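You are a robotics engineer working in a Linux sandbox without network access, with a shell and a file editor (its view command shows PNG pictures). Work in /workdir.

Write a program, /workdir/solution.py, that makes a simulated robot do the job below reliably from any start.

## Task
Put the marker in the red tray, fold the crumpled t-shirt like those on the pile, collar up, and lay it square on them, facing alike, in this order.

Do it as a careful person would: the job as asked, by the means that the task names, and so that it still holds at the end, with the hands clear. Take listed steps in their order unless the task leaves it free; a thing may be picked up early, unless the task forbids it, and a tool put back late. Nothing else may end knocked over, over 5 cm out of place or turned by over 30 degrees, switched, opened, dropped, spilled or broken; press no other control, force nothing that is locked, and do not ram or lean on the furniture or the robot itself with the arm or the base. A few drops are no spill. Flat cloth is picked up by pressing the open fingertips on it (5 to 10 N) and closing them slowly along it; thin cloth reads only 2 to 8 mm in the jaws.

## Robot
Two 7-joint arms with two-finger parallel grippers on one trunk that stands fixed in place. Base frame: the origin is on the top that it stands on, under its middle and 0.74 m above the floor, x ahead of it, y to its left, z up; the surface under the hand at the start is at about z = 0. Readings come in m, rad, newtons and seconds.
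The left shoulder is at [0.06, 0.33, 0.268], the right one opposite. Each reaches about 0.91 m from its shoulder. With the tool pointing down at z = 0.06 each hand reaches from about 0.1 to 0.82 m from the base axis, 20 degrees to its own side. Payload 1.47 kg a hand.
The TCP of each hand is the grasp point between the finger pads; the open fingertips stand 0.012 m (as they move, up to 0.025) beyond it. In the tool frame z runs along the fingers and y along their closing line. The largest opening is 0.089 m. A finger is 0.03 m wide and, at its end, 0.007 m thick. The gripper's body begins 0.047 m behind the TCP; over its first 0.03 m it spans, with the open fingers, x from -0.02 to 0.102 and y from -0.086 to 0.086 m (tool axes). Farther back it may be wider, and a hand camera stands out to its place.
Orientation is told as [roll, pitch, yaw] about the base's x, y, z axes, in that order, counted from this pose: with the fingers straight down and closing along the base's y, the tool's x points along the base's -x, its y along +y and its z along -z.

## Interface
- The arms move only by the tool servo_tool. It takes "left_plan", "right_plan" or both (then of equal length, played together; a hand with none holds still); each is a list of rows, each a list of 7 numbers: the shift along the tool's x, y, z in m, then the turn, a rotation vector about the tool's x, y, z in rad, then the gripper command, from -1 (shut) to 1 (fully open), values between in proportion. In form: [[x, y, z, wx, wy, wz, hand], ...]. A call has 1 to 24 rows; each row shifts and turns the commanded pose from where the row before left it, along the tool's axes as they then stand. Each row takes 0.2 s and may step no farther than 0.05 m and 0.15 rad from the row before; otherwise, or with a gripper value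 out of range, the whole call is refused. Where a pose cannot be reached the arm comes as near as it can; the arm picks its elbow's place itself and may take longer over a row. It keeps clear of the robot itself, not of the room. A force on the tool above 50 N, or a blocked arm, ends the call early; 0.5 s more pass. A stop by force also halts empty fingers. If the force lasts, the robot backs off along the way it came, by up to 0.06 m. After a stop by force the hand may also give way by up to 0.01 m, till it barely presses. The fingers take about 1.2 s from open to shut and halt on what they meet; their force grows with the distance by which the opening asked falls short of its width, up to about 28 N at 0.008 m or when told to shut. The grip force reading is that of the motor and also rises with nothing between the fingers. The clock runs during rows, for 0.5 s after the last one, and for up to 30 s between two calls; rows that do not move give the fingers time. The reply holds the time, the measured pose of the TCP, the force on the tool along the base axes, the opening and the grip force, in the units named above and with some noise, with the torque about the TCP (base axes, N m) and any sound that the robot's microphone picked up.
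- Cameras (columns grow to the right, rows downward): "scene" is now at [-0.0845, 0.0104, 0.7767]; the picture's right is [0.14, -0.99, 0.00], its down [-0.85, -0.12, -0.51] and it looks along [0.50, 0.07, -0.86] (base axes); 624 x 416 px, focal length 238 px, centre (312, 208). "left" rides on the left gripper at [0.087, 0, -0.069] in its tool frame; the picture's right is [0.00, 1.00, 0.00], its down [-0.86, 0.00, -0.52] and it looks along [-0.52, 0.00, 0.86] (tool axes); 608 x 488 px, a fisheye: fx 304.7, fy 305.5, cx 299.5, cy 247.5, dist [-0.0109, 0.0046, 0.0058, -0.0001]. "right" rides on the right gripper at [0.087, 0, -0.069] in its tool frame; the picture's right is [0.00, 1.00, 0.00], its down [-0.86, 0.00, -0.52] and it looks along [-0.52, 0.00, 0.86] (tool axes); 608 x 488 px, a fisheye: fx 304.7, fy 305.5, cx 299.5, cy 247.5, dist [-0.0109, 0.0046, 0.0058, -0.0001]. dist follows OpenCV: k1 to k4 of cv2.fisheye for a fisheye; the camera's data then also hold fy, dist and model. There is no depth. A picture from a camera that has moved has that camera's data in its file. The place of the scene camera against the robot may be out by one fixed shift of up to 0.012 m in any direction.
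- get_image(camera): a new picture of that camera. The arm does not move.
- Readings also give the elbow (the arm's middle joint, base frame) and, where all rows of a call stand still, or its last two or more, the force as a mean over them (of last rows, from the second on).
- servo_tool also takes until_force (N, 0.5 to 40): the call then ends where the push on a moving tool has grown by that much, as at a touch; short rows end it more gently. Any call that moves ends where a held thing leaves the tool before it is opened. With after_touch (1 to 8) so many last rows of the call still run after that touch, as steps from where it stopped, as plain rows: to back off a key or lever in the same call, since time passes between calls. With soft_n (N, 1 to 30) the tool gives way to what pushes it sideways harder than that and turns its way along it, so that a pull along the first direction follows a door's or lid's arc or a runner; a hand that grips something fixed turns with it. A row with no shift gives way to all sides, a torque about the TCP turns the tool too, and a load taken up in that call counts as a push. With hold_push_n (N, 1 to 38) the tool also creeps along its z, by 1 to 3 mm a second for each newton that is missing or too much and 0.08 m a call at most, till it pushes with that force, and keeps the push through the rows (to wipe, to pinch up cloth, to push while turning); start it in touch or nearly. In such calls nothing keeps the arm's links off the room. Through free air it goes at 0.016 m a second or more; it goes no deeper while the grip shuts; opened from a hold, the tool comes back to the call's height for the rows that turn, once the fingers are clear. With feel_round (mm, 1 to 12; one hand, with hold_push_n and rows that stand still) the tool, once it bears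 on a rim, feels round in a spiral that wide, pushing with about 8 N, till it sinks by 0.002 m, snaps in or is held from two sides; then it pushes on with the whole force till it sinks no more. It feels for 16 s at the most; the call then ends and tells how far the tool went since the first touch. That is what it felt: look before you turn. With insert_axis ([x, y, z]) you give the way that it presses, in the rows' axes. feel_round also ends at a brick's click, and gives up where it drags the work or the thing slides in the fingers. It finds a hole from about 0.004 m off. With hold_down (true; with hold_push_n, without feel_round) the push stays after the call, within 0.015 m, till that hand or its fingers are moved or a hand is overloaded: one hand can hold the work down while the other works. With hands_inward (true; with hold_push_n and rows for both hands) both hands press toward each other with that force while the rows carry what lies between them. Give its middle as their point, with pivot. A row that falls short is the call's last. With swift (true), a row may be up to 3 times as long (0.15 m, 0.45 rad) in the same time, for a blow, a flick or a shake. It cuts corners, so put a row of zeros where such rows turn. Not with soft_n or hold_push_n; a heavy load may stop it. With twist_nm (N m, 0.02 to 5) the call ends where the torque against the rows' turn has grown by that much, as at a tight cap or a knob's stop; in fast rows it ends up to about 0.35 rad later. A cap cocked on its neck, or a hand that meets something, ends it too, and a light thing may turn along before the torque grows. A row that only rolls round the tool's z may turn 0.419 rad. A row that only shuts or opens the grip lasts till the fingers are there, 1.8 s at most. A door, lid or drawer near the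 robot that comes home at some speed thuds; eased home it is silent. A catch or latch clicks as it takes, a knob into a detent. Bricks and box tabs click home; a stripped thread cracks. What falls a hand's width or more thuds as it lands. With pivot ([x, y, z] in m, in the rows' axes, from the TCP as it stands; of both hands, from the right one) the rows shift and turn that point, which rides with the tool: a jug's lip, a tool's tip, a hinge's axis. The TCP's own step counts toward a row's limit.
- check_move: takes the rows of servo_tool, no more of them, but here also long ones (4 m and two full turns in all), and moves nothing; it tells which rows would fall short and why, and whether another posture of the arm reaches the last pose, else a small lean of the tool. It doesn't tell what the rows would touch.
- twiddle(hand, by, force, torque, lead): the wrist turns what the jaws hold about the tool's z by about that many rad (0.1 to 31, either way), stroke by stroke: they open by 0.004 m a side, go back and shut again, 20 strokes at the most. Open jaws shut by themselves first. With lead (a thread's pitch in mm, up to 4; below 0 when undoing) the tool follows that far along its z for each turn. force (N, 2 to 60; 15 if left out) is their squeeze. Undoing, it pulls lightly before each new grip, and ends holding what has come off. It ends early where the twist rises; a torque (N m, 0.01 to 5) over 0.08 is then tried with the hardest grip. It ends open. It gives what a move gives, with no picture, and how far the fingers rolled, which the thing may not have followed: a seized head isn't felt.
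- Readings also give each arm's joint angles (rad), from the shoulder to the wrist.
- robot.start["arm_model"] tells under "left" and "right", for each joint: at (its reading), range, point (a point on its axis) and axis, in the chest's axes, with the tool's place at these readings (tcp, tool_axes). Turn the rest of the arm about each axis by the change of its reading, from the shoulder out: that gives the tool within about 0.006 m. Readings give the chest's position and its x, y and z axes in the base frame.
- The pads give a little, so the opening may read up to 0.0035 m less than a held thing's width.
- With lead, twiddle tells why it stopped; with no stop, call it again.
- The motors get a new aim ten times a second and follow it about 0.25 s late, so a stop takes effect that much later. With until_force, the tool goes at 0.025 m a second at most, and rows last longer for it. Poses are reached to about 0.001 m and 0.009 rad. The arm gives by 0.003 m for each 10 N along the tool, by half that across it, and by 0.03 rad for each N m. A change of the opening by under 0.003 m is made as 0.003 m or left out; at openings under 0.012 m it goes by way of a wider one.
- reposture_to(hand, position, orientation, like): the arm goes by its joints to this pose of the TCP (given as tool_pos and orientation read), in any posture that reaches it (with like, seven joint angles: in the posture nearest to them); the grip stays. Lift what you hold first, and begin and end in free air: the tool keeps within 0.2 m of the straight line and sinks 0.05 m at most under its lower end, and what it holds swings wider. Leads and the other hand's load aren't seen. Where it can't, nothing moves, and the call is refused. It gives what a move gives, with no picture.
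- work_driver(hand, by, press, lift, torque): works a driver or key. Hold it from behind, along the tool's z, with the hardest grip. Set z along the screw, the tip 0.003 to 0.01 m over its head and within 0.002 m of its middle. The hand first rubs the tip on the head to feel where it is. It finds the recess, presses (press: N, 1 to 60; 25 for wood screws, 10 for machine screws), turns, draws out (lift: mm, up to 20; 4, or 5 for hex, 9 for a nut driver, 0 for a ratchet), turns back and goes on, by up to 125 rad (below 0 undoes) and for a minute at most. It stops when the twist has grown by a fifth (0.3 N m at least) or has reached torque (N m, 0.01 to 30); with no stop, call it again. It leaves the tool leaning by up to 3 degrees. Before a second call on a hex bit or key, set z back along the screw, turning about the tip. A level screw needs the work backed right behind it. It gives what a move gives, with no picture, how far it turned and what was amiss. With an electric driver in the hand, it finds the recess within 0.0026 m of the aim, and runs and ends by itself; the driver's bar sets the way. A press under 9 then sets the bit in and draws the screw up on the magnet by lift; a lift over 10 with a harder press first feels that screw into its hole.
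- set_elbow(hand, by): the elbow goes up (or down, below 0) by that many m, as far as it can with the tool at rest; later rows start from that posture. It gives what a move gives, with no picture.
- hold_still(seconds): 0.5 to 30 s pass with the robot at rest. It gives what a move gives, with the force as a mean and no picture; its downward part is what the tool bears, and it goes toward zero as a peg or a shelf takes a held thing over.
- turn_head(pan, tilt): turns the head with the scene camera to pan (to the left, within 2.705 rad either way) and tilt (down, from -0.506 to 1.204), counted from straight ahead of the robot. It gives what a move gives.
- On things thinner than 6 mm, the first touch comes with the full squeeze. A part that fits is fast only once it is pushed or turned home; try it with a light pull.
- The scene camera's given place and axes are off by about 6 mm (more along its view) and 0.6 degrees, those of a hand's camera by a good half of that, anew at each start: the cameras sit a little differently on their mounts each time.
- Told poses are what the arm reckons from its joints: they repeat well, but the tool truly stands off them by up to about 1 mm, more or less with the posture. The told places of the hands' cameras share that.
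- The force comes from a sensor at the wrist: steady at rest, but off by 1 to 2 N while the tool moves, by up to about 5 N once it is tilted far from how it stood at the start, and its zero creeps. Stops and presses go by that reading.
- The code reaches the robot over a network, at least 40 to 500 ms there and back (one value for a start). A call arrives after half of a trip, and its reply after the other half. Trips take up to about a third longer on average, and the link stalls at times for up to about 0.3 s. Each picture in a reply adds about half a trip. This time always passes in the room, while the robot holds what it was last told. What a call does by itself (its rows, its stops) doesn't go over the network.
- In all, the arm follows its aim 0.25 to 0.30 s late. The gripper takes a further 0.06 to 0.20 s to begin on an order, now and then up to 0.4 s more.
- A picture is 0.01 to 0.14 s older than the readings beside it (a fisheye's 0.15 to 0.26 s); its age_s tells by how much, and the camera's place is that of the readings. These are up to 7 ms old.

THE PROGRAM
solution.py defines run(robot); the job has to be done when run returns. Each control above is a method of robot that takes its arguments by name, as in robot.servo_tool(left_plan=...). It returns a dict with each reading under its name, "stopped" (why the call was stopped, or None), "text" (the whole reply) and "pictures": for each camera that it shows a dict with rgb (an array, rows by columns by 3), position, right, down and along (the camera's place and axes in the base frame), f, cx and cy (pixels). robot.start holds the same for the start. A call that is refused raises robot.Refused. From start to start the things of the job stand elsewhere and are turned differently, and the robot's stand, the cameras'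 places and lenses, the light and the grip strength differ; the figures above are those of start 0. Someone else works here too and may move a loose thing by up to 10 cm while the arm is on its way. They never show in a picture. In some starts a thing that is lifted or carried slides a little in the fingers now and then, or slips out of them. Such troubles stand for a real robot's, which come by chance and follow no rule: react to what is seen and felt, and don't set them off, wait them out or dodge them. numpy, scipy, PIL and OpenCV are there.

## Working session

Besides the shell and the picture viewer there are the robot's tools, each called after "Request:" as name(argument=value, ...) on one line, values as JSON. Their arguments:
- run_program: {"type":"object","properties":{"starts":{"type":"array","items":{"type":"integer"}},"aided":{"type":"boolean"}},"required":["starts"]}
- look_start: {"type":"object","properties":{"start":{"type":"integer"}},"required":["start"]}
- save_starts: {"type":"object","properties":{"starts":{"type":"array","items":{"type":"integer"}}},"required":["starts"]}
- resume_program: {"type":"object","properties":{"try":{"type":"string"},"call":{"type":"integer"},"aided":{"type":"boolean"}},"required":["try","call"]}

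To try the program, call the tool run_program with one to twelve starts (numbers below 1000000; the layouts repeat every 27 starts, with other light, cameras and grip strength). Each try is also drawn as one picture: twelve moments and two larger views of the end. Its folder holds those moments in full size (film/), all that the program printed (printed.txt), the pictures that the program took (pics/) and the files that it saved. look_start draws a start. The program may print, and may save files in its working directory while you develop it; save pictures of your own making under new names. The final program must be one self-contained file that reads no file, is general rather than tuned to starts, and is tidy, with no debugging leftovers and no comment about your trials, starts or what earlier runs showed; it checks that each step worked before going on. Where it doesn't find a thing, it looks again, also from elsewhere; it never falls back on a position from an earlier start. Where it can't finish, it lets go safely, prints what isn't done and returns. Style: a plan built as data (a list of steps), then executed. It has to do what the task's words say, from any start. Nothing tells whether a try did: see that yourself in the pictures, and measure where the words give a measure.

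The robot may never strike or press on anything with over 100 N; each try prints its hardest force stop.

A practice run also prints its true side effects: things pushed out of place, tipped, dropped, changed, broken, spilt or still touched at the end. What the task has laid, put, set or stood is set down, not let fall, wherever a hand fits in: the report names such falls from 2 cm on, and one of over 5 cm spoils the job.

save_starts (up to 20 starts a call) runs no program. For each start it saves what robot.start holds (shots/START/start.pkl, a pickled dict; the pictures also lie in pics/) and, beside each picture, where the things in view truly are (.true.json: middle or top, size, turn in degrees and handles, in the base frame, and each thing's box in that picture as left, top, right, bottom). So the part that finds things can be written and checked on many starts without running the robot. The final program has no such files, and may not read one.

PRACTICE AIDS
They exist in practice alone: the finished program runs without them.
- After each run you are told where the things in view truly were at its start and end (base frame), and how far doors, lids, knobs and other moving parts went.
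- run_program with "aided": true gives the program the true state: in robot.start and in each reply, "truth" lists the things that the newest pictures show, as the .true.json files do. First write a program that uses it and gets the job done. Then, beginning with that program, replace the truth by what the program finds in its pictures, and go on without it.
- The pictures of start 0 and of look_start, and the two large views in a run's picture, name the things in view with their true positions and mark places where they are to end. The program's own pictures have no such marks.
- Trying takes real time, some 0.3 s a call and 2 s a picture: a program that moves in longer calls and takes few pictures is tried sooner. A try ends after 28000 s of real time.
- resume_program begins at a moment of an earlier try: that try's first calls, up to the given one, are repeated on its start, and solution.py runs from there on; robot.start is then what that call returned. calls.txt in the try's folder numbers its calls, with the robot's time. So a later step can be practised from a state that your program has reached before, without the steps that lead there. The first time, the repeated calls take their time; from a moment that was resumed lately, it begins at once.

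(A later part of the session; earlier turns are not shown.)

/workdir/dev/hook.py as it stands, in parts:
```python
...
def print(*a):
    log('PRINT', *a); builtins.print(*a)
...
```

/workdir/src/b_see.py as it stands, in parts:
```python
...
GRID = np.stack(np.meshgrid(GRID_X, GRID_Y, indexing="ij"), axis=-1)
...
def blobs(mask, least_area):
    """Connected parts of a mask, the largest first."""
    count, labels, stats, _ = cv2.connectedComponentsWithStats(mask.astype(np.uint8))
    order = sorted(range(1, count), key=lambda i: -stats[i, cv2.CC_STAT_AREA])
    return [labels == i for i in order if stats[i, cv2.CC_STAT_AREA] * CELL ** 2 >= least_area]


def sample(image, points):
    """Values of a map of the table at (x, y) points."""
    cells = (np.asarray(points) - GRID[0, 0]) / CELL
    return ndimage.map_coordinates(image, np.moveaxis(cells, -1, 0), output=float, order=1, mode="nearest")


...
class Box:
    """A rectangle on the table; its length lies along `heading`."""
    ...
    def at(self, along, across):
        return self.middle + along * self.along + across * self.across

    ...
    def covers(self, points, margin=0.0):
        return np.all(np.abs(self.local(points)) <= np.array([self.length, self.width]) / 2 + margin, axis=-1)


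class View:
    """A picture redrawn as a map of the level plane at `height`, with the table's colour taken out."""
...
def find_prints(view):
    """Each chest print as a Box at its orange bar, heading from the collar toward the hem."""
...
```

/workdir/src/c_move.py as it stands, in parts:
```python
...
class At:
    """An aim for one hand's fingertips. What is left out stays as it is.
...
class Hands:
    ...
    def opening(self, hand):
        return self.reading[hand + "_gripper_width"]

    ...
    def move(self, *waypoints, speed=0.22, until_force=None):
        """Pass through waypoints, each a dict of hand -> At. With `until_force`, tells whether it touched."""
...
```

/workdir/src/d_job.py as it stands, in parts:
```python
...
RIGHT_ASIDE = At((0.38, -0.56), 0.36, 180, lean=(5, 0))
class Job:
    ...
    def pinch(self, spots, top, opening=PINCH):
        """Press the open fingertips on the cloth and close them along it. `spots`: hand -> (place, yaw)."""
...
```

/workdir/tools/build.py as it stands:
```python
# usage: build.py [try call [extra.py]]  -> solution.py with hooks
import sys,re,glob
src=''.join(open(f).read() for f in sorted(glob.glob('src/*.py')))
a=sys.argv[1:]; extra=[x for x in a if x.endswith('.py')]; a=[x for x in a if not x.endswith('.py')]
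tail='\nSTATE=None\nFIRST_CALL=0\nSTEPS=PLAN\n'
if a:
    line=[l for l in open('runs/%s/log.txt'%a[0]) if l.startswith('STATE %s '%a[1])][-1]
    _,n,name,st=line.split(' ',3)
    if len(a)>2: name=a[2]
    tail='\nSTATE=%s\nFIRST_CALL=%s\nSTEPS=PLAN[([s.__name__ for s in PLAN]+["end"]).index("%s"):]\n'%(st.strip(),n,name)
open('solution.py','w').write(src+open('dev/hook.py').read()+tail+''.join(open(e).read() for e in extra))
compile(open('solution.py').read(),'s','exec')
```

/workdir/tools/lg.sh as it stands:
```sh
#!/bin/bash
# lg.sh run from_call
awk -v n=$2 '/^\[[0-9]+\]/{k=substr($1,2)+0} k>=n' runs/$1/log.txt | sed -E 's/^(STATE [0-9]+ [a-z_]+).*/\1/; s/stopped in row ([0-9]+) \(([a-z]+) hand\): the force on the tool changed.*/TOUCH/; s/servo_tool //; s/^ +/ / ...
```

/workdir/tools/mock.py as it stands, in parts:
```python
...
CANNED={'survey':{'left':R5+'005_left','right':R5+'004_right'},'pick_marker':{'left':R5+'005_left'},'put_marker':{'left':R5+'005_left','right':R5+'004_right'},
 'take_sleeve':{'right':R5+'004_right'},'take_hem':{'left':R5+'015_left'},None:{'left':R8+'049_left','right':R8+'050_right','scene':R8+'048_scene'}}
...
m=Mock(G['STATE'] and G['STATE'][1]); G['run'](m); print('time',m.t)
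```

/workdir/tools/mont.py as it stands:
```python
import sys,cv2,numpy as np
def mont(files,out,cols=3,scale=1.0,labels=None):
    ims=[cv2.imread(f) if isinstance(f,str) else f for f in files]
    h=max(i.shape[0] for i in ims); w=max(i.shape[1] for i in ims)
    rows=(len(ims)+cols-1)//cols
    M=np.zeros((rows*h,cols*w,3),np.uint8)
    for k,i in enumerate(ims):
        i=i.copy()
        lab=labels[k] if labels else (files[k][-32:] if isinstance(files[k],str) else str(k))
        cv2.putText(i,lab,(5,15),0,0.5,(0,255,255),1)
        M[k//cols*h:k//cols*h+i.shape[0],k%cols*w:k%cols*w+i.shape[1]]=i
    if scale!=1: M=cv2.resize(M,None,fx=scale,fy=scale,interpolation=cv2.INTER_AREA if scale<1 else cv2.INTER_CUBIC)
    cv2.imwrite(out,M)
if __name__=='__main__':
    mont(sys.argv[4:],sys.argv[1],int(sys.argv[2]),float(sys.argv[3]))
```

View /workdir/v/a.png

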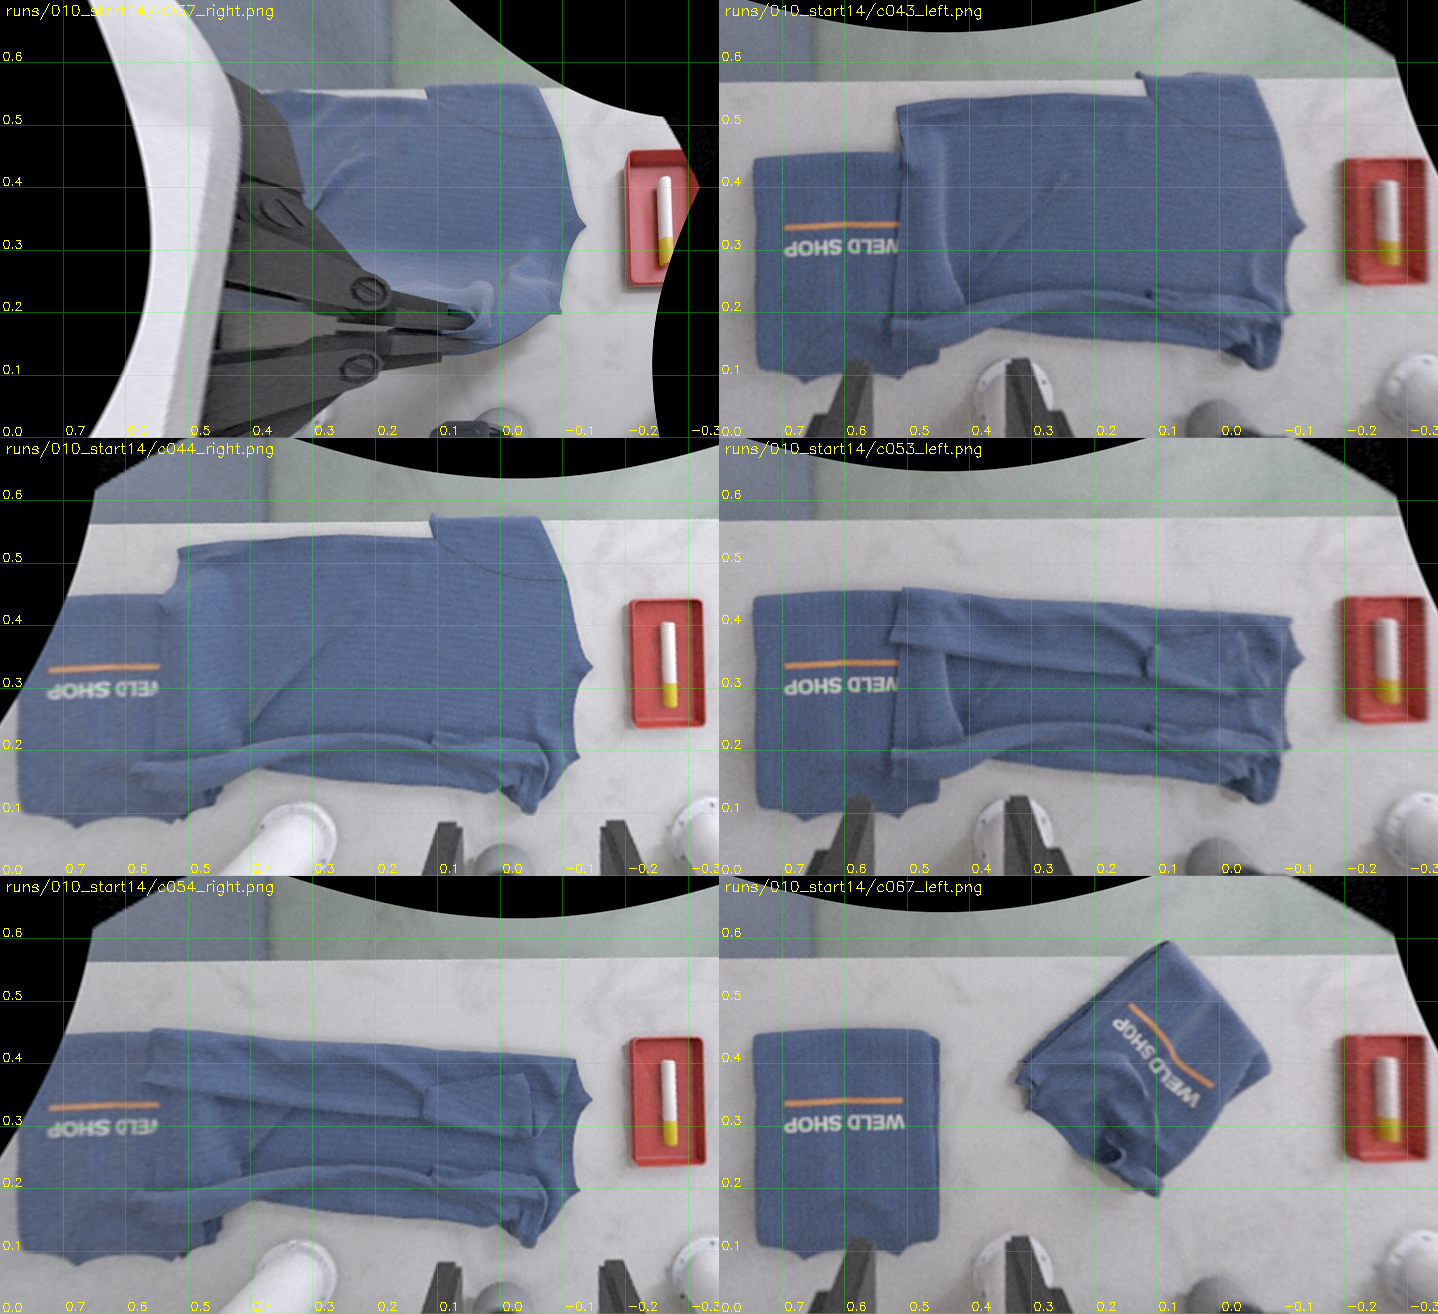

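View /workdir/v/b.png

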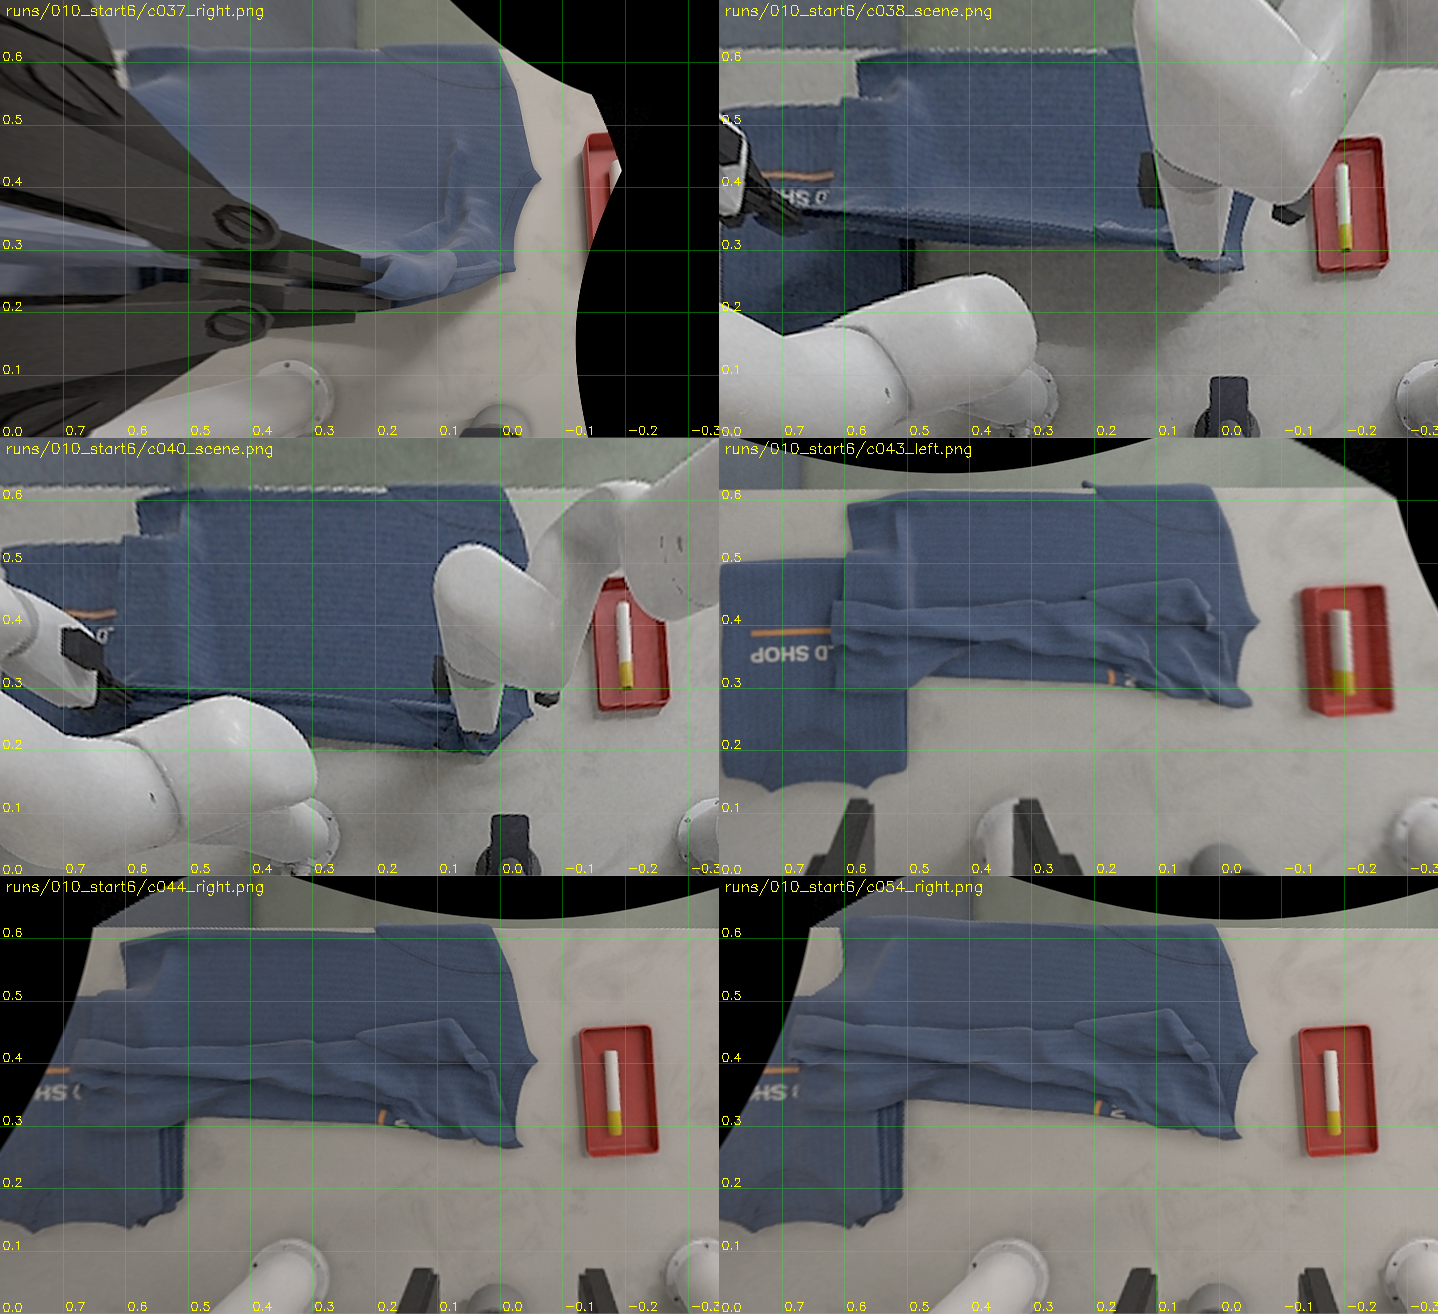

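```bash
cd /workdir && cat tools/mock.py tools/canned.py; which gcc cc g++ clang; python3 -c "import mujoco" ; python3 -c "import numba"; bash tools/lg.sh 010_start14 24 | head -130
```

```text
import sys,os,pickle,inspect; sys.path.insert(0,'/workdir/tools'); sys.path.insert(0,'/workdir/dev')
import numpy as np, vis
from lib import Arm,MODEL,from_rpy,rpy,Rot
R5='/workdir/runs/005_start14/pics/'; R8='/workdir/runs/008_start14/pics/'
CANNED={'survey':{'left':R5+'005_left','right':R5+'004_right'},'pick_marker':{'left':R5+'005_left'},'put_marker':{'left':R5+'005_left','right':R5+'004_right'},
 'take_sleeve':{'right':R5+'004_right'},'take_hem':{'left':R5+'015_left'},None:{'left':R8+'049_left','right':R8+'050_right','scene':R8+'048_scene'}}
if os.path.exists('/workdir/tools/canned.py'): exec(open('/workdir/tools/canned.py').read())
def seg(a,b,c,d):
    t=np.linspace(0,1,9)[:,None]; P=a+t*(b-a); Q=c+t*(d-c)
    return np.linalg.norm(P[:,None]-Q[None],axis=2).min()
class Mock:
    class Refused(Exception): pass
    def __init__(s,state=None):
        s.start=pickle.load(open('/workdir/shots/14/start.pkl','rb')); s.t=0
        s.arm={h:Arm(MODEL[h]) for h in MODEL}; s.p={h:np.array(s.start[h+'_tool_pos']) for h in MODEL}
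        s.R={h:from_rpy(s.start[h+'_orientation']) for h in MODEL}; s.q={h:np.array(s.start[h+'_joint angles']) for h in MODEL}; s.w={h:0.089 for h in MODEL}
        if state:
            for h in MODEL:
                s.p[h],s.R[h]=G['tool_pose'](np.array(state[h][1])); s.w[h]=max(state[h][1][6],0.003); s.q[h]=s.arm[h].ik(s.p[h],s.R[h],[0,-0.4,0,1.9,0,1.5,0],300)[0]
            s.start=s.reply()
    def step(s): return [f.function for f in inspect.stack() if f.filename=='sol' and f.function not in('call','run')]
    def reply(s,stopped=None):
        r={'clock':s.t,'stopped':stopped}
        for h in MODEL: r.update({h+'_tool_pos':s.p[h].round(4).tolist(),h+'_orientation':rpy(s.R[h]).tolist(),h+'_gripper_width':s.w[h],h+'_contact_force':[0,0,0],h+'_joint angles':s.q[h].tolist(),h+'_finger_force':0})
        return r
    def reposture_to(s,hand,position,orientation,like):
        s.p[hand]=np.array(position); s.R[hand]=from_rpy(orientation); s.q[hand],e=s.arm[hand].ik(s.p[hand],s.R[hand],like,300); s.t+=4
        return s.reply()
    def links(s,h):
        c,C,P,A=s.arm[h].fk(s.q[h]); b=P[0]*[1,1,0]
        return [(b,P[0],0.06),(P[0],P[3],0.06),(P[3],P[4],0.05),(P[4],P[6],0.05),(P[6],c-0.06*C[:,2],0.045),(c-0.07*C[:,2],c-0.07*C[:,2]+0.08*C[:,0],0.025),(c-0.06*C[:,2],c+0.02*C[:,2],0.02)]
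    def servo_tool(s,until_force=None,**k):
        plans={h:k[h+'_plan'] for h in MODEL if h+'_plan' in k}; n=len(next(iter(plans.values()))); assert 1<=n<=24
        worst={}; gap=(1,); names=s.step()
        for i in range(n):
            for h,rows in plans.items():
                r=rows[i]; assert np.linalg.norm(r[:3])<=0.05 and np.linalg.norm(r[3:6])<=0.15,r
                s.p[h]=s.p[h]+s.R[h]@r[:3]; s.R[h]=s.R[h]@Rot.from_rotvec(r[3:6]).as_matrix()
                s.w[h]=max((r[6]+1)*0.0445,0.02 if any('marker' in x for x in names) else 0.003)
                s.q[h],e=s.arm[h].ik(s.p[h],s.R[h],s.q[h])
                if e>0.002: worst[h]=(round(e,3),s.p[h].round(2),s.q[h].round(2))
            for h in MODEL:
                ex=s.arm[h].fk(s.q[h])[2][2][0]
                if ex<-0.085: worst[h+' elbow']=min(worst.get(h+' elbow',0),round(float(ex),3))
            L,R=s.links('left'),s.links('right')
            gap=min([gap]+[(round(seg(a,b,c,d)-r1-r2,3),i1,i2) for i1,(a,b,r1) in enumerate(L) for i2,(c,d,r2) in enumerate(R)])
        s.t+=0.2*n+0.6
        if worst or gap[0]<0.05: print('MOCK',names[-1],worst,gap)
        if until_force:
            for h in plans:
                if s.p[h][2]<0.028: s.p[h][2]=0.028; s.t+=1.2; return s.reply('touch')
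        return s.reply()
    def set_elbow(s,hand,by):
        import math
        d=s.p[hand][:2]-[0.06,0.33 if hand=='left' else -0.33]; q=s.q[hand].copy(); q[0]=math.atan2(d[1],d[0])*(-1 if hand=='left' else 1); q[2]=q[4]=0
        s.q[hand]=s.arm[hand].ik(s.p[hand],s.R[hand],q,200)[0]; return s.reply()
    def turn_head(s,**k): return s.reply()
    def hold_still(s,seconds): s.t+=seconds; return s.reply()
    def get_image(s,camera):
        f=None
        for name in s.step():
            f=f or CANNED.get(name,{}).get(camera)
        if isinstance(f,list): f=f.pop(0) if len(f)>1 else f[0]
        return {'pictures':{camera:vis.load((f or CANNED[None][camera])+'.png')}}
G={}; exec(compile(open('/workdir/solution.py').read(),'sol','exec'),G)
os.makedirs('/tmp/mock',exist_ok=True); os.chdir('/tmp/mock'); os.system('rm -f /tmp/mock/*')
G['STEPS']=[x for x in G['STEPS'] if x.__name__ not in ['check_marker']+sys.argv[1:]]
G['find_pile']=lambda p,e:(G['Box']((0.277,0.589),1,0.372,0.286),G['Box']((0.35,0.589),1,0.01,0.17))
m=Mock(G['STATE'] and G['STATE'][1]); G['run'](m); print('time',m.t)
R9='/workdir/runs/009_start14/'
CANNED.update({'survey':{'left':R9+'c003_left','right':R9+'c004_right'},'pick_marker':{'left':[R9+'c005_left',R9+'c007_left']},'put_marker':{'left':R9+'c018_left','right':R9+'c013_right'},'take_sleeve':{'right':R9+'c021_right'},'take_hem':{'left':R9+'c026_left'},'fold_near_side':{'right':R8+'040_right'}})
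[24] rows=2 t=46.8 real=129 
 r [0.2826,-0.0259,0.027] [-0.0,0.0,133.0] F [0.2,0.8,5.3] w 0.0036 E 0.1529
STATE 24 take_hem
[25] rows=8 t=50.0 real=161 
 l [0.4855,0.1185,0.2242] [0.0,-0.0,150.0] F [-0.1,-0.5,0.2] w 0.0405 E 0.1129
 r [0.1675,-0.083,0.1541] [12.0,5.0,133.0] F [1.1,0.3,-0.6] w 0.0032 E -0.0952
[26] pic c026_left 0.2
 TRUTH {'top_z': 0.15,'own_corners': [[0.464,-0.131,0.012],[0.353,0.047,0.001],[0.29,0.128,0.021],[0.166,-0.14,0.064]],'neck': [0.269,0.015,0.005]}
[27] rows=8 t=52.6 real=188 
 l [0.4502,-0.0836,0.0543] [0.0,0.0,144.0] F [-0.1,-0.2,-0.1] w 0.0405 E 0.194
[28] rows=2 t=54.7 real=210 TOUCH
 l [0.4509,-0.0837,0.0284] [0.0,0.0,144.0] F [0.5,-0.3,2.5] w 0.0405 E 0.201
[29] rows=2 t=57.0 real=246 
 l [0.4508,-0.0841,0.0298] [-0.0,0.0,144.0] F [-0.3,0.6,5.8] w 0.0064 E 0.2011
STATE 29 spread
[30] rows=23 t=62.2 real=328 
 l [0.5165,0.3809,0.5559] [11.0,1.0,-90.0] F [-0.2,-1.9,-0.9] w 0.0056 E 0.13
 r [0.5144,-0.164,0.5531] [-15.0,3.0,120.0] F [-0.5,2.1,-0.6] w 0.0032 E 0.127
[31] rows=9 t=64.6 real=376 
 l [0.6884,0.4756,0.4064] [16.0,4.0,-90.0] F [-0.7,-2.3,-0.7] w 0.0052 E 0.2351
 r [0.685,-0.0701,0.4027] [-22.0,-3.0,106.0] F [-0.9,2.2,0.1] w 0.0032 E 0.2329
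PRINT tension 2.25 0.5394777777777777
[32] set_elbow rows=0 t=65.5 real=392 
 l [0.6886,0.4753,0.4052] [15.0,4.0,-90.0] F [0.0,-2.0,-0.7] w 0.0052 E 0.2351
[33] set_elbow rows=0 t=66.4 real=409 
 r [0.6849,-0.0707,0.4027] [-22.0,-3.0,106.0] F [-0.8,2.3,-0.3] w 0.0032 E 0.2329
[34] pic c034_scene 0.05
 TRUTH {'top_z': 0.4,'own_corners': [[0.711,0.523,0.38],[0.708,0.512,-0.01],[0.668,0.011,-0.187],[0.734,-0.05,0.314]],'neck': [0.688,-0.101,0.175]}
[35] rows=16 t=70.4 real=476 
 l [0.384,0.487,0.102] [0.0,0.0,-90.0] F [0.7,-2.0,-0.1] w 0.0052 E 0.0542
 r [0.3119,-0.0492,0.0804] [-0.0,-0.0,95.0] F [0.7,2.1,-0.1] w 0.0028 E 0.081
[36] rows=5 t=72.0 real=503 
 l [0.2259,0.4941,0.1853] [-17.0,-17.0,-88.0] F [0.2,-1.7,0.4] w 0.0052 E -0.054
 r [0.1736,-0.0461,0.2045] [3.0,8.0,85.0] F [0.9,2.2,-0.5] w 0.0028 E -0.06
STATE 36 fold_near_side
[37] pic c037_right 0.158
 TRUTH {'top_z': 0.202,'own_corners': [[0.231,0.526,0.136],[0.521,0.515,0.008],[0.59,-0.029,-0.064],[0.216,-0.042,0.112]],'neck': [0.269,-0.108,0.015]}
[38] pic c038_scene 0.05
 TRUTH {'top_z': 0.203,'own_corners': [[0.231,0.526,0.136],[0.521,0.515,0.008],[0.593,-0.028,-0.063],[0.216,-0.042,0.113]],'neck': [0.27,-0.108,0.016]}
PRINT near side [ 0.2606 -0.1283] 85.79202415545136 1.0
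PRINT drag {'left': array([0.3048,0.487 ]),'right': array([ 0.2398,-0.0494])} [array([0.2178,0.487 ,0.16  ]),array([ 0.1728,-0.0494, 0.18  ])]
[39] rows=9 t=75.2 real=553 
 l [0.2109,0.5043,0.0873] [-9.0,-10.0,-89.0] F [-0.2,-2.0,0.2] w 0.0052 E -0.0651
 r [0.1658,-0.039,0.0565] [0.0,0.0,85.0] F [0.2,1.9,0.5] w 0.0028 E -0.0021
[40] pic c040_scene 0.048
 TRUTH {'top_z': 0.079,'own_corners': [[0.219,0.542,0.043],[0.52,0.514,0.007],[0.592,-0.033,-0.05],[0.171,-0.023,0.004]],'neck': [0.256,-0.105,0.002]}
[41] rows=1 t=76.8 real=577 
 l [0.2107,0.5041,0.0872] [-9.0,-10.0,-89.0] F [-0.1,-0.2,0.3] w 0.04 E -0.0651
 r [0.1657,-0.0404,0.0553] [0.0,0.0,85.0] F [0.1,0.6,0.4] w 0.0396 E -0.003
[42] rows=20 t=81.4 real=599 
 l [0.4008,0.4388,0.4482] [-0.0,2.0,180.0] F [-0.1,0.0,0.3] w 0.04 E -0.0029
 r [0.3791,-0.0299,0.4445] [0.0,3.0,-180.0] F [-0.1,0.3,0.2] w 0.04 E 0.0691
STATE 42 fold_far_side
[43] pic c043_left 0.18
 TRUTH {'top_z': 0.073,'own_corners': [[0.211,0.515,0.045],[0.516,0.512,0.008],[0.589,-0.033,-0.055],[0.18,-0.033,0.005]],'neck': [0.264,-0.116,0.002]}
[44] pic c044_right 0.173
PRINT far side [ 0.2722 -0.1419] 88.16527709704803 0.9759036144578314 [0.1491 0.1017] [0.27   0.2485]
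[45] rows=14 t=85.6 real=608 
 l [0.5253,0.4863,0.0722] [-0.0,0.0,-92.0] F [0.0,-0.6,0.3] w 0.04 E 0.2079
 r [0.5448,-0.0056,0.0697] [0.0,0.0,88.0] F [0.1,0.0,0.0] w 0.04 E 0.2457
[46] rows=3 t=88.4 real=622 TOUCH
 l [0.5254,0.4861,0.0266] [-0.0,0.0,-92.0] F [0.4,-0.4,1.8] w 0.04 E 0.2351
[47] rows=3 t=91.3 real=650 TOUCH
 r [0.5456,-0.005,0.026] [0.0,0.0,88.0] F [0.4,0.5,2.1] w 0.04 E 0.2611
[48] rows=2 t=97.1 real=724 
 l [0.5254,0.4866,0.0272] [-0.0,0.0,-92.0] F [-1.4,-0.6,4.4] w 0.0024 E 0.2351
 r [0.5455,-0.0053,0.0264] [0.0,0.0,88.0] F [0.0,0.4,3.5] w 0.0036 E 0.2611
[49] rows=13 t=100.3 real=759 
 l [0.402,0.4892,0.0852] [-0.0,0.0,-92.0] F [0.1,-0.3,0.3] w 0.0024 E 0.0882
 r [0.3079,0.0016,0.0548] [-0.0,0.0,88.0] F [0.3,0.4,0.3] w 0.0036 E 0.129
[50] pic c050_scene 0.024
 TRUTH {'top_z': 0.077,'own_corners': [[0.222,0.515,0.045],[0.402,0.51,0.068],[0.364,-0.044,0.011],[0.187,-0.031,0.005]],'neck': [0.273,-0.115,0.002]}
[51] rows=1 t=102.1 real=775 
 l [0.4024,0.4898,0.0851] [-0.0,-0.0,-92.0] F [0.1,-0.1,0.1] w 0.0396 E 0.0891
 r [0.3082,0.0014,0.055] [-0.0,0.0,88.0] F [0.1,0.2,0.3] w 0.0396 E 0.129
[52] rows=17 t=106.1 real=787 
 l [0.3992,0.4404,0.4451] [-0.0,2.0,180.0] F [-0.2,0.1,0.3] w 0.0396 E -0.005
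 r [0.3779,-0.0298,0.4436] [0.0,3.0,-180.0] F [-0.1,0.0,0.2] w 0.0396 E 0.072
STATE 52 lift_shoulders
[53] pic c053_left 0.19
 TRUTH {'top_z': 0.072,'own_corners': [[0.222,0.515,0.045],[0.383,0.514,0.045],[0.364,-0.044,0.01],[0.187,-0.031,0.005]],'neck': [0.273,-0.115,0.002]}
[54] pic c054_right 0.183
PRINT strip [ 0.2639 -0.1417] 84.0049889863085 [0.2812 0.2522] {'left': array([ 0.3811,-0.1037]),'right': array([ 0.1587,-0.0653])}
[55] rows=17 t=110.9 real=800 
 l [0.3813,-0.1035,0.0602] [-0.0,0.0,174.0] F [-0.3,0.0,-0.4] w 0.0396 E 0.1561
 r [0.1575,-0.0663,0.0601] [0.0,-0.0,174.0] F [0.3,-0.1,0.4] w 0.0396 E -0.0011
[56] rows=3 t=113.2 real=818 TOUCH
 l [0.3821,-0.1039,0.0286] [-0.0,0.0,174.0] F [0.0,-0.4,2.4] w 0.0396 E 0.165
[57] rows=3 t=115.5 real=842 TOUCH
 r [0.1581,-0.0657,0.0295] [0.0,-0.0,174.0] F [-0.4,-0.6,2.7] w 0.0396 E 0.0321
[58] rows=2 t=117.5 real=870 
 l [0.382,-0.1045,0.0295] [-0.0,0.0,174.0] F [-0.7,0.1,4.6] w 0.006 E 0.164
 r [0.1579,-0.0646,0.0304] [-0.0,-0.0,174.0] F [0.0,-0.3,7.0] w 0.0041 E 0.031
[59] rows=16 t=122.1 real=927 
 l [0.6711,-0.0116,0.3235] [18.0,5.0,-134.0] F [-0.6,-0.5,0.2] w 0.0056 E 0.226
 r [0.5198,-0.1736,0.3246] [0.0,0.0,-135.0] F [0.4,0.5,-0.4] w 0.0041 E 0.1139
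STATE 59 fold_in_half
[60] pic c060_scene 0.038
 TRUTH {'top_z': 0.32,'own_corners': [[0.244,0.157,0.004],[0.343,0.255,0.007],[0.657,0.04,0.136],[0.534,-0.153,0.257]],'neck': [0.617,-0.102,0.299]}
[61] pic c061_left 0.183
[62] pic c062_right 0.176
PRINT hem [0.3068 0.2118] 132.69197822864658 1.0
[63] rows=19 t=128.1 real=1003 
 l [0.3887,0.2874,0.0593] [0.0,0.0,-137.0] F [-0.6,-0.4,0.4] w 0.0056 E 0.0801
 r [0.2246,0.1349,0.0593] [0.0,-0.0,-137.0] F [0.4,0.2,0.7] w 0.0041 E 0.142
[64] pic c064_scene 0.03
 TRUTH {'top_z': 0.059,'own_corners': [[0.243,0.16,0.004],[0.341,0.255,0.004],[0.453,0.234,0.013],[0.266,0.135,0.029]],'neck': [0.324,0.205,0.04]}
[65] rows=1 t=129.7 real=1021 
 l [0.3888,0.2874,0.0593] [0.0,0.0,-137.0] F [-0.7,0.1,0.3] w 0.0396 E 0.0801
 r [0.2246,0.1349,0.0594] [0.0,-0.0,-137.0] F [-0.1,0.2,0.4] w 0.04 E 0.142
[66] rows=13 t=133.6 real=1043 
 l [0.3977,0.4401,0.4437] [-0.0,2.0,-180.0] F [0.2,-0.3,-0.3] w 0.0396 E -0.0049
 r [0.3776,-0.0301,0.4433] [0.0,3.0,-180.0] F [-0.1,-0.1,0.5] w 0.04 E 0.0719
[67] pic c067_left 0.199
 TRUTH {'top_z': 0.062,'own_corners': [[0.243,0.16,0.004],[0.341,0.255,0.004],[0.453,0.234,0.014],[0.27,0.136,0.039]],'neck': [0.279,0.248,0.002]}
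[68] pic c068_right 0.169
STATE 68 endwhich: no gcc in (/usr/local/sbin:/usr/local/bin:/usr/sbin:/usr/bin:/sbin:/bin)
which: no cc in (/usr/local/sbin:/usr/local/bin:/usr/sbin:/usr/bin:/sbin:/bin)
which: no g++ in (/usr/local/sbin:/usr/local/bin:/usr/sbin:/usr/bin:/sbin:/bin)
which: no clang in (/usr/local/sbin:/usr/local/bin:/usr/sbin:/usr/bin:/sbin:/bin)
Traceback (most recent call last):
  File "<string>", line 1, in <module>
    import numba
ModuleNotFoundError: No module named 'numba'
```

```bash
cd /workdir && cat > dev/x1.py <<'E'

def see_packet(self):
    hands = self.hands
    picture = hands.picture("left")
    view = View(picture, 0.015)
    cloth = view.cloth(self.edge + 0.03) & ~self.pile.covers(GRID, 0.02)
    part = blobs(cloth, 0.04)[0]
    mark = [m for m in find_prints(view) if sample(part, [m.middle])[0] > 0.5][0]
    local = mark.local(GRID[part])
    far = local[local[:, 0] > 0.04]
    mid = (np.percentile(far[:, 1], 1) + np.percentile(far[:, 1], 99)) / 2
    end = np.percentile(far[np.abs(far[:, 1] - mid) < 0.04, 0], 99.5)
    self.fold = Box(mark.at(end, mid), mark.heading)
    print("packet", mark.middle, mark.heading, end, mid, self.fold.middle)
def hang(self):
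    hands = self.hands
    f = self.fold
    hands.move({"right": RIGHT_ASIDE})
    self.pinch({"left": (f.at(-0.022, 0), f.heading + 270)}, 0.05, 0.06)
    print("width", hands.opening("left"))
    hands.move({"left": At(f.at(-0.04, 0), 0.12), "right": At((0.45, -0.35), 0.3, 250, lean=(0, 30))}, {"left": At(f.at(-0.14, 0), 0.27)}, {"left": At(f.at(-0.27, 0), 0.42)}, speed=0.16)
    hands.picture("scene"); hands.picture("right")
def lay(self):
    hands = self.hands
    p = self.pile
    end = Box(p.at(p.length / 2, 0), p.heading)
    yaw = p.heading + 270
    hands.move({"left": At(end.at(-0.2, -0.05), 0.46, yaw)}, {"left": At(end.at(-0.42, 0), 0.46)}, speed=0.16)
    hands.picture("scene"); hands.picture("left")
    hands.move({"left": At(end.at(-0.43, 0), 0.39)}, {"left": At(end.at(-0.36, 0), 0.36)}, {"left": At(end.at(-0.21, 0), 0.25)}, speed=0.12)
    hands.picture("scene")
    hands.move({"left": At(end.at(-0.09, 0), 0.13)}, {"left": At(end.at(-0.03, 0), 0.07)}, {"left": At(end.at(-0.015, 0), 0.055)}, speed=0.12)
    hands.picture("scene")
    hands.move({"left": At(grip=0.06)})
    hands.move({"left": At(z=0.15)}, {"left": At(p.middle + (0.08, 0), 0.38, 180, lean=(4, 0))})
    hands.picture("left"); hands.picture("scene")
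STEPS = [see_packet, hang, lay]
E
python3 tools/build.py 010_start14 68 dev/x1.py && cat >> tools/canned.py <<'E'
R10='/workdir/runs/010_start14/'
CANNED.update({'see_packet':{'left':R10+'c067_left'}})
E
python3 tools/mock.py; cat /tmp/mock/log.txt | cut -c1-200 | grep -v STATE; tail -5 runs/010_start14/calls.txt
```

```text
packet [0.4624 0.1154] -45.8790576048803 0.10991561813815867 -0.04484543636099817 [0.5067 0.0053]
MOCK hang {'right elbow': -0.095} (np.float64(0.393), 2, 3)
width 0.003
MOCK lay {'left elbow': -0.117} (np.float64(0.516), 4, 5)
MOCK lay {'left elbow': -0.133} (np.float64(0.538), 1, 0)
time 30.800000000000004
[69] pic c069_left 0.199
PRINT packet [0.4624 0.1154] -45.8790576048803 0.10991561813815867 -0.04484543636099817 [0.5067 0.0053]
[70] servo_tool rows=13 t=3.2 real=0 
      r [0.3778, -0.56, 0.3849] [0.0, 5.0, 180.0] F [0, 0, 0] w 0.04 q [-0.12, -0.37, -0.42, 1.94, -0.11, 1.47, -0.51] E 
[71] servo_tool rows=14 t=6.6 real=0 
      l [0.4914, 0.0211, 0.075] [0.0, 0.0, -136.0] F [0, 0, 0] w 0.06 q [0.23, 0.44, 0.41, 1.98, -0.24, 0.78, 1.56] E 
[72] servo_tool rows=3 t=9.0 real=0 touch
      l [0.4914, 0.0211, 0.028] [0.0, 0.0, -136.0] F [0, 0, 0] w 0.06 q [0.27, 0.55, 0.37, 1.99, -0.31, 0.66, 1.61] E 
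[73] servo_tool rows=2 t=10.0 real=0 
      l [0.4914, 0.0211, 0.027] [0.0, 0.0, -136.0] F [0, 0, 0] w 0.003 q [0.26, 0.53, 0.37, 1.99, -0.3, 0.67, 1.6] E 
PRINT width 0.003
[74] servo_tool rows=23 t=15.2 real=0 
      l [0.3218, 0.1975, 0.4448] [-8.0, -3.0, -136.0] F [0, 0, 0] w 0.003 q [0.07, -0.43, 0.27, 1.79, 0.1, 1.91, 1.1] E 
      r [0.45, -0.3625, 0.3217] [-11.0, 28.0, -113.0] F [0, 0, 0] w 0.04 q [0.23, -0.23, -0.54, 2.04, 0.38, 1.47, -1.58] E 
[75] pic c075_scene 0.025
[76] pic c076_right 0.178
[77] servo_tool rows=19 t=19.6 real=0 
      l [0.0376, 0.5943, 0.4846] [1.0, -10.0, -90.0] F [0, 0, 0] w 0.003 q [-0.31, -0.69, -0.68, 1.62, -0.35, 2.19, 0.53] E 
[78] pic c078_scene 0.025
[79] pic c079_left 0.184
[80] servo_tool rows=15 t=23.2 real=0 
      l [0.25, 0.5928, 0.2748] [-5.0, -6.0, -90.0] F [0, 0, 0] w 0.003 q [-0.18, -0.52, -0.63, 2.27, -0.26, 1.45, 0.9] E 
[81] pic c081_scene 0.025
[82] servo_tool rows=13 t=26.4 real=1 
      l [0.443, 0.59, 0.08] [-0.0, 0.0, -90.0] F [0, 0, 0] w 0.003 q [0.01, 0.25, -0.61, 2.25, 0.22, 0.7, 0.81] E 
[83] pic c083_scene 0.025
[84] servo_tool rows=1 t=27.2 real=1 
      l [0.443, 0.59, 0.08] [-0.0, 0.0, -90.0] F [0, 0, 0] w 0.06 q [0.01, 0.25, -0.61, 2.25, 0.22, 0.7, 0.81] E 
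[85] servo_tool rows=15 t=30.8 real=1 
      l [0.3652, 0.59, 0.4049] [0.0, 4.0, 180.0] F [0, 0, 0] w 0.06 q [0.2, -0.4, -0.71, 1.82, -0.22, 1.56, -0.49] E 
[86] pic c086_left 0.184
[87] pic c087_scene 0.025
64 128.2 s get_image
65 129.7 s servo_tool
66 133.6 s servo_tool
67 133.9 s get_image
68 134.1 s get_image
```

```bash
cd /workdir && sed -i 's/end.at(-0.42, 0), 0.46/end.at(-0.39, 0), 0.46/; s/end.at(-0.43, 0), 0.39/end.at(-0.40, 0), 0.39/; s/end.at(-0.36, 0), 0.36/end.at(-0.35, 0), 0.36/' dev/x1.py && python3 tools/build.py 010_start14 68 dev/x1.py && python3 tools/mock.py
```

```text
packet [0.4624 0.1154] -45.8790576048803 0.10991561813815867 -0.04484543636099817 [0.5067 0.0053]
MOCK hang {'right elbow': -0.095} (np.float64(0.393), 2, 3)
width 0.003
MOCK lay {'left elbow': -0.107} (np.float64(0.516), 4, 5)
MOCK lay {'left elbow': -0.121} (np.float64(0.539), 1, 0)
time 30.4
```

Request:
resume_program(try="010_start14", call=68, aided=true)

```text
start 14: the program ran to its end; ended at 171 s after 19 calls; force stops 0; side effects: none; picture: runs/011_start14/film.png
truly, at the start (base frame, m): marker middle [0.521, 0.473, 0.01], turned 78.0 degrees; red tray top [0.343, -0.26, 0.004], turned 91.0 degrees; blue work t-shirt middle [0.352, 0.154, 0.02], its own corners (two of the hem, then the upper outer ends) [[0.428, -0.099, 0.01], [0.367, 0.095, 0.001], [0.333, 0.195, 0.02], [0.362, -0.111, 0.006]], the middle of its top edge [0.324, 0.108, 0.002], 25% lying open; red tray middle [0.343, -0.26, 0.013], turned 91.0 degrees; folded blue t-shirt middle [0.277, 0.589, 0.029], turned 91.0 degrees; folded blue t-shirt middle [0.271, 0.583, 0.01], turned 89.0 degrees
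truly, at the end (base frame, m): marker middle [0.339, -0.265, 0.014], turned -179.0 degrees; red tray top [0.343, -0.26, 0.004], turned 91.0 degrees; blue work t-shirt middle [0.287, 0.581, 0.059], its own corners (two of the hem, then the upper outer ends) [[0.155, 0.536, 0.061], [0.19, 0.561, 0.059], [0.23, 0.652, 0.053], [0.14, 0.498, 0.04]], the middle of its top edge [0.147, 0.574, 0.042], 22% lying open; red tray middle [0.343, -0.26, 0.013], turned 91.0 degrees; folded blue t-shirt middle [0.277, 0.589, 0.029], turned 91.0 degrees; folded blue t-shirt middle [0.271, 0.583, 0.01], turned 89.0 degrees
packet [0.4625 0.1156] -46.086434117889695 0.11000434028347086 -0.044776865687178216 [0.5066 0.0053]
width 0.0071
```

```bash
cd /workdir; R=runs/011_start14; bash tools/lg.sh 011_start14 68; python3 tools/mont.py v/a.png 2 1.2 $R/c0*_scene.png $R/c0*_right.png $(ls $R/c0*_left.png | tail -2)
```

```text
[69] pic c069_left 0.184
 TRUTH {'top_z': 0.062,'own_corners': [[0.243,0.16,0.004],[0.341,0.255,0.004],[0.453,0.234,0.014],[0.27,0.136,0.039]],'neck': [0.279,0.248,0.002]}
PRINT packet [0.4625 0.1156] -46.086434117889695 0.11000434028347086 -0.044776865687178216 [0.5066 0.0053]
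STATE 69 hang
[70] rows=13 t=138.4 real=6 
 r [0.3768,-0.5602,0.3848] [0.0,5.0,-180.0] F [-0.2,0.2,0.0] w 0.04 E -0.0291
[71] rows=14 t=141.8 real=10 
 l [0.4912,0.0203,0.0743] [0.0,0.0,-136.0] F [0.0,-0.6,0.2] w 0.0596 E 0.176
[72] rows=3 t=144.8 real=29 TOUCH
 l [0.4921,0.0208,0.0272] [0.0,0.0,-136.0] F [-0.8,0.0,2.2] w 0.0596 E 0.1929
[73] rows=2 t=147.7 real=62 
 l [0.4924,0.02,0.03] [0.0,0.0,-136.0] F [-0.3,0.0,7.4] w 0.0071 E 0.1919
PRINT width 0.0071
[74] rows=23 t=153.7 real=137 
 l [0.3217,0.1991,0.4449] [-8.0,-3.0,-136.0] F [-0.6,0.3,-1.2] w 0.0064 E 0.0201
 r [0.45,-0.363,0.3219] [-11.0,28.0,-113.0] F [-1.2,-0.9,0.6] w 0.04 E 0.024
[75] pic c075_scene 0.034
 TRUTH {'top_z': 0.448,'own_corners': [[0.327,0.159,0.08],[0.304,0.211,0.154],[0.367,0.252,0.205],[0.31,0.137,0.076]],'neck': [0.286,0.246,0.121]}
[76] pic c076_right 0.159
 TRUTH {'top_z': 0.448,'own_corners': [[0.321,0.165,0.079],[0.3,0.213,0.154],[0.365,0.253,0.205],[0.304,0.144,0.075]],'neck': [0.283,0.249,0.121]}
STATE 76 lay
[77] rows=18 t=158.2 real=186 
 l [0.0678,0.5945,0.485] [-0.0,-10.0,-90.0] F [-0.3,-1.2,-1.4] w 0.006 E -0.141
[78] pic c078_scene 0.051
 TRUTH {'top_z': 0.489,'own_corners': [[0.073,0.555,0.118],[0.039,0.577,0.192],[0.05,0.648,0.237],[0.07,0.529,0.117]],'neck': [0.003,0.567,0.163]}
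[79] pic c079_left 0.183
 TRUTH {'top_z': 0.489,'own_corners': [[0.105,0.55,0.121],[0.064,0.576,0.191],[0.073,0.646,0.236],[0.095,0.519,0.118]],'neck': [0.032,0.567,0.158]}
[80] rows=14 t=161.9 real=228 
 l [0.2489,0.5936,0.2748] [-5.0,-7.0,-90.0] F [-0.9,0.2,-0.1] w 0.006 E -0.123
[81] pic c081_scene 0.037
 TRUTH {'top_z': 0.278,'own_corners': [[0.107,0.534,0.047],[0.133,0.561,0.054],[0.177,0.639,0.051],[0.105,0.51,0.04]],'neck': [0.08,0.567,0.012]}
[82] rows=13 t=165.4 real=270 
 l [0.4415,0.5907,0.08] [-0.0,0.0,-90.0] F [-1.6,-0.3,1.1] w 0.0064 E 0.027
[83] pic c083_scene 0.042
 TRUTH {'top_z': 0.093,'own_corners': [[0.157,0.536,0.063],[0.19,0.561,0.06],[0.231,0.652,0.053],[0.14,0.498,0.042]],'neck': [0.147,0.573,0.045]}
[84] rows=1 t=167.3 real=290 
 l [0.4415,0.5912,0.08] [-0.0,0.0,-90.0] F [0.2,-0.6,0.2] w 0.0596 E 0.0259
[85] rows=15 t=170.9 real=304 
 l [0.364,0.5907,0.4057] [0.0,4.0,180.0] F [0.0,-0.4,0.1] w 0.0596 E -0.0039
[86] pic c086_left 0.207
 TRUTH {'top_z': 0.093,'own_corners': [[0.155,0.536,0.061],[0.19,0.561,0.059],[0.23,0.652,0.053],[0.14,0.498,0.04]],'neck': [0.147,0.574,0.042]}
[87] pic c087_scene 0.027
STATE 87 end
```

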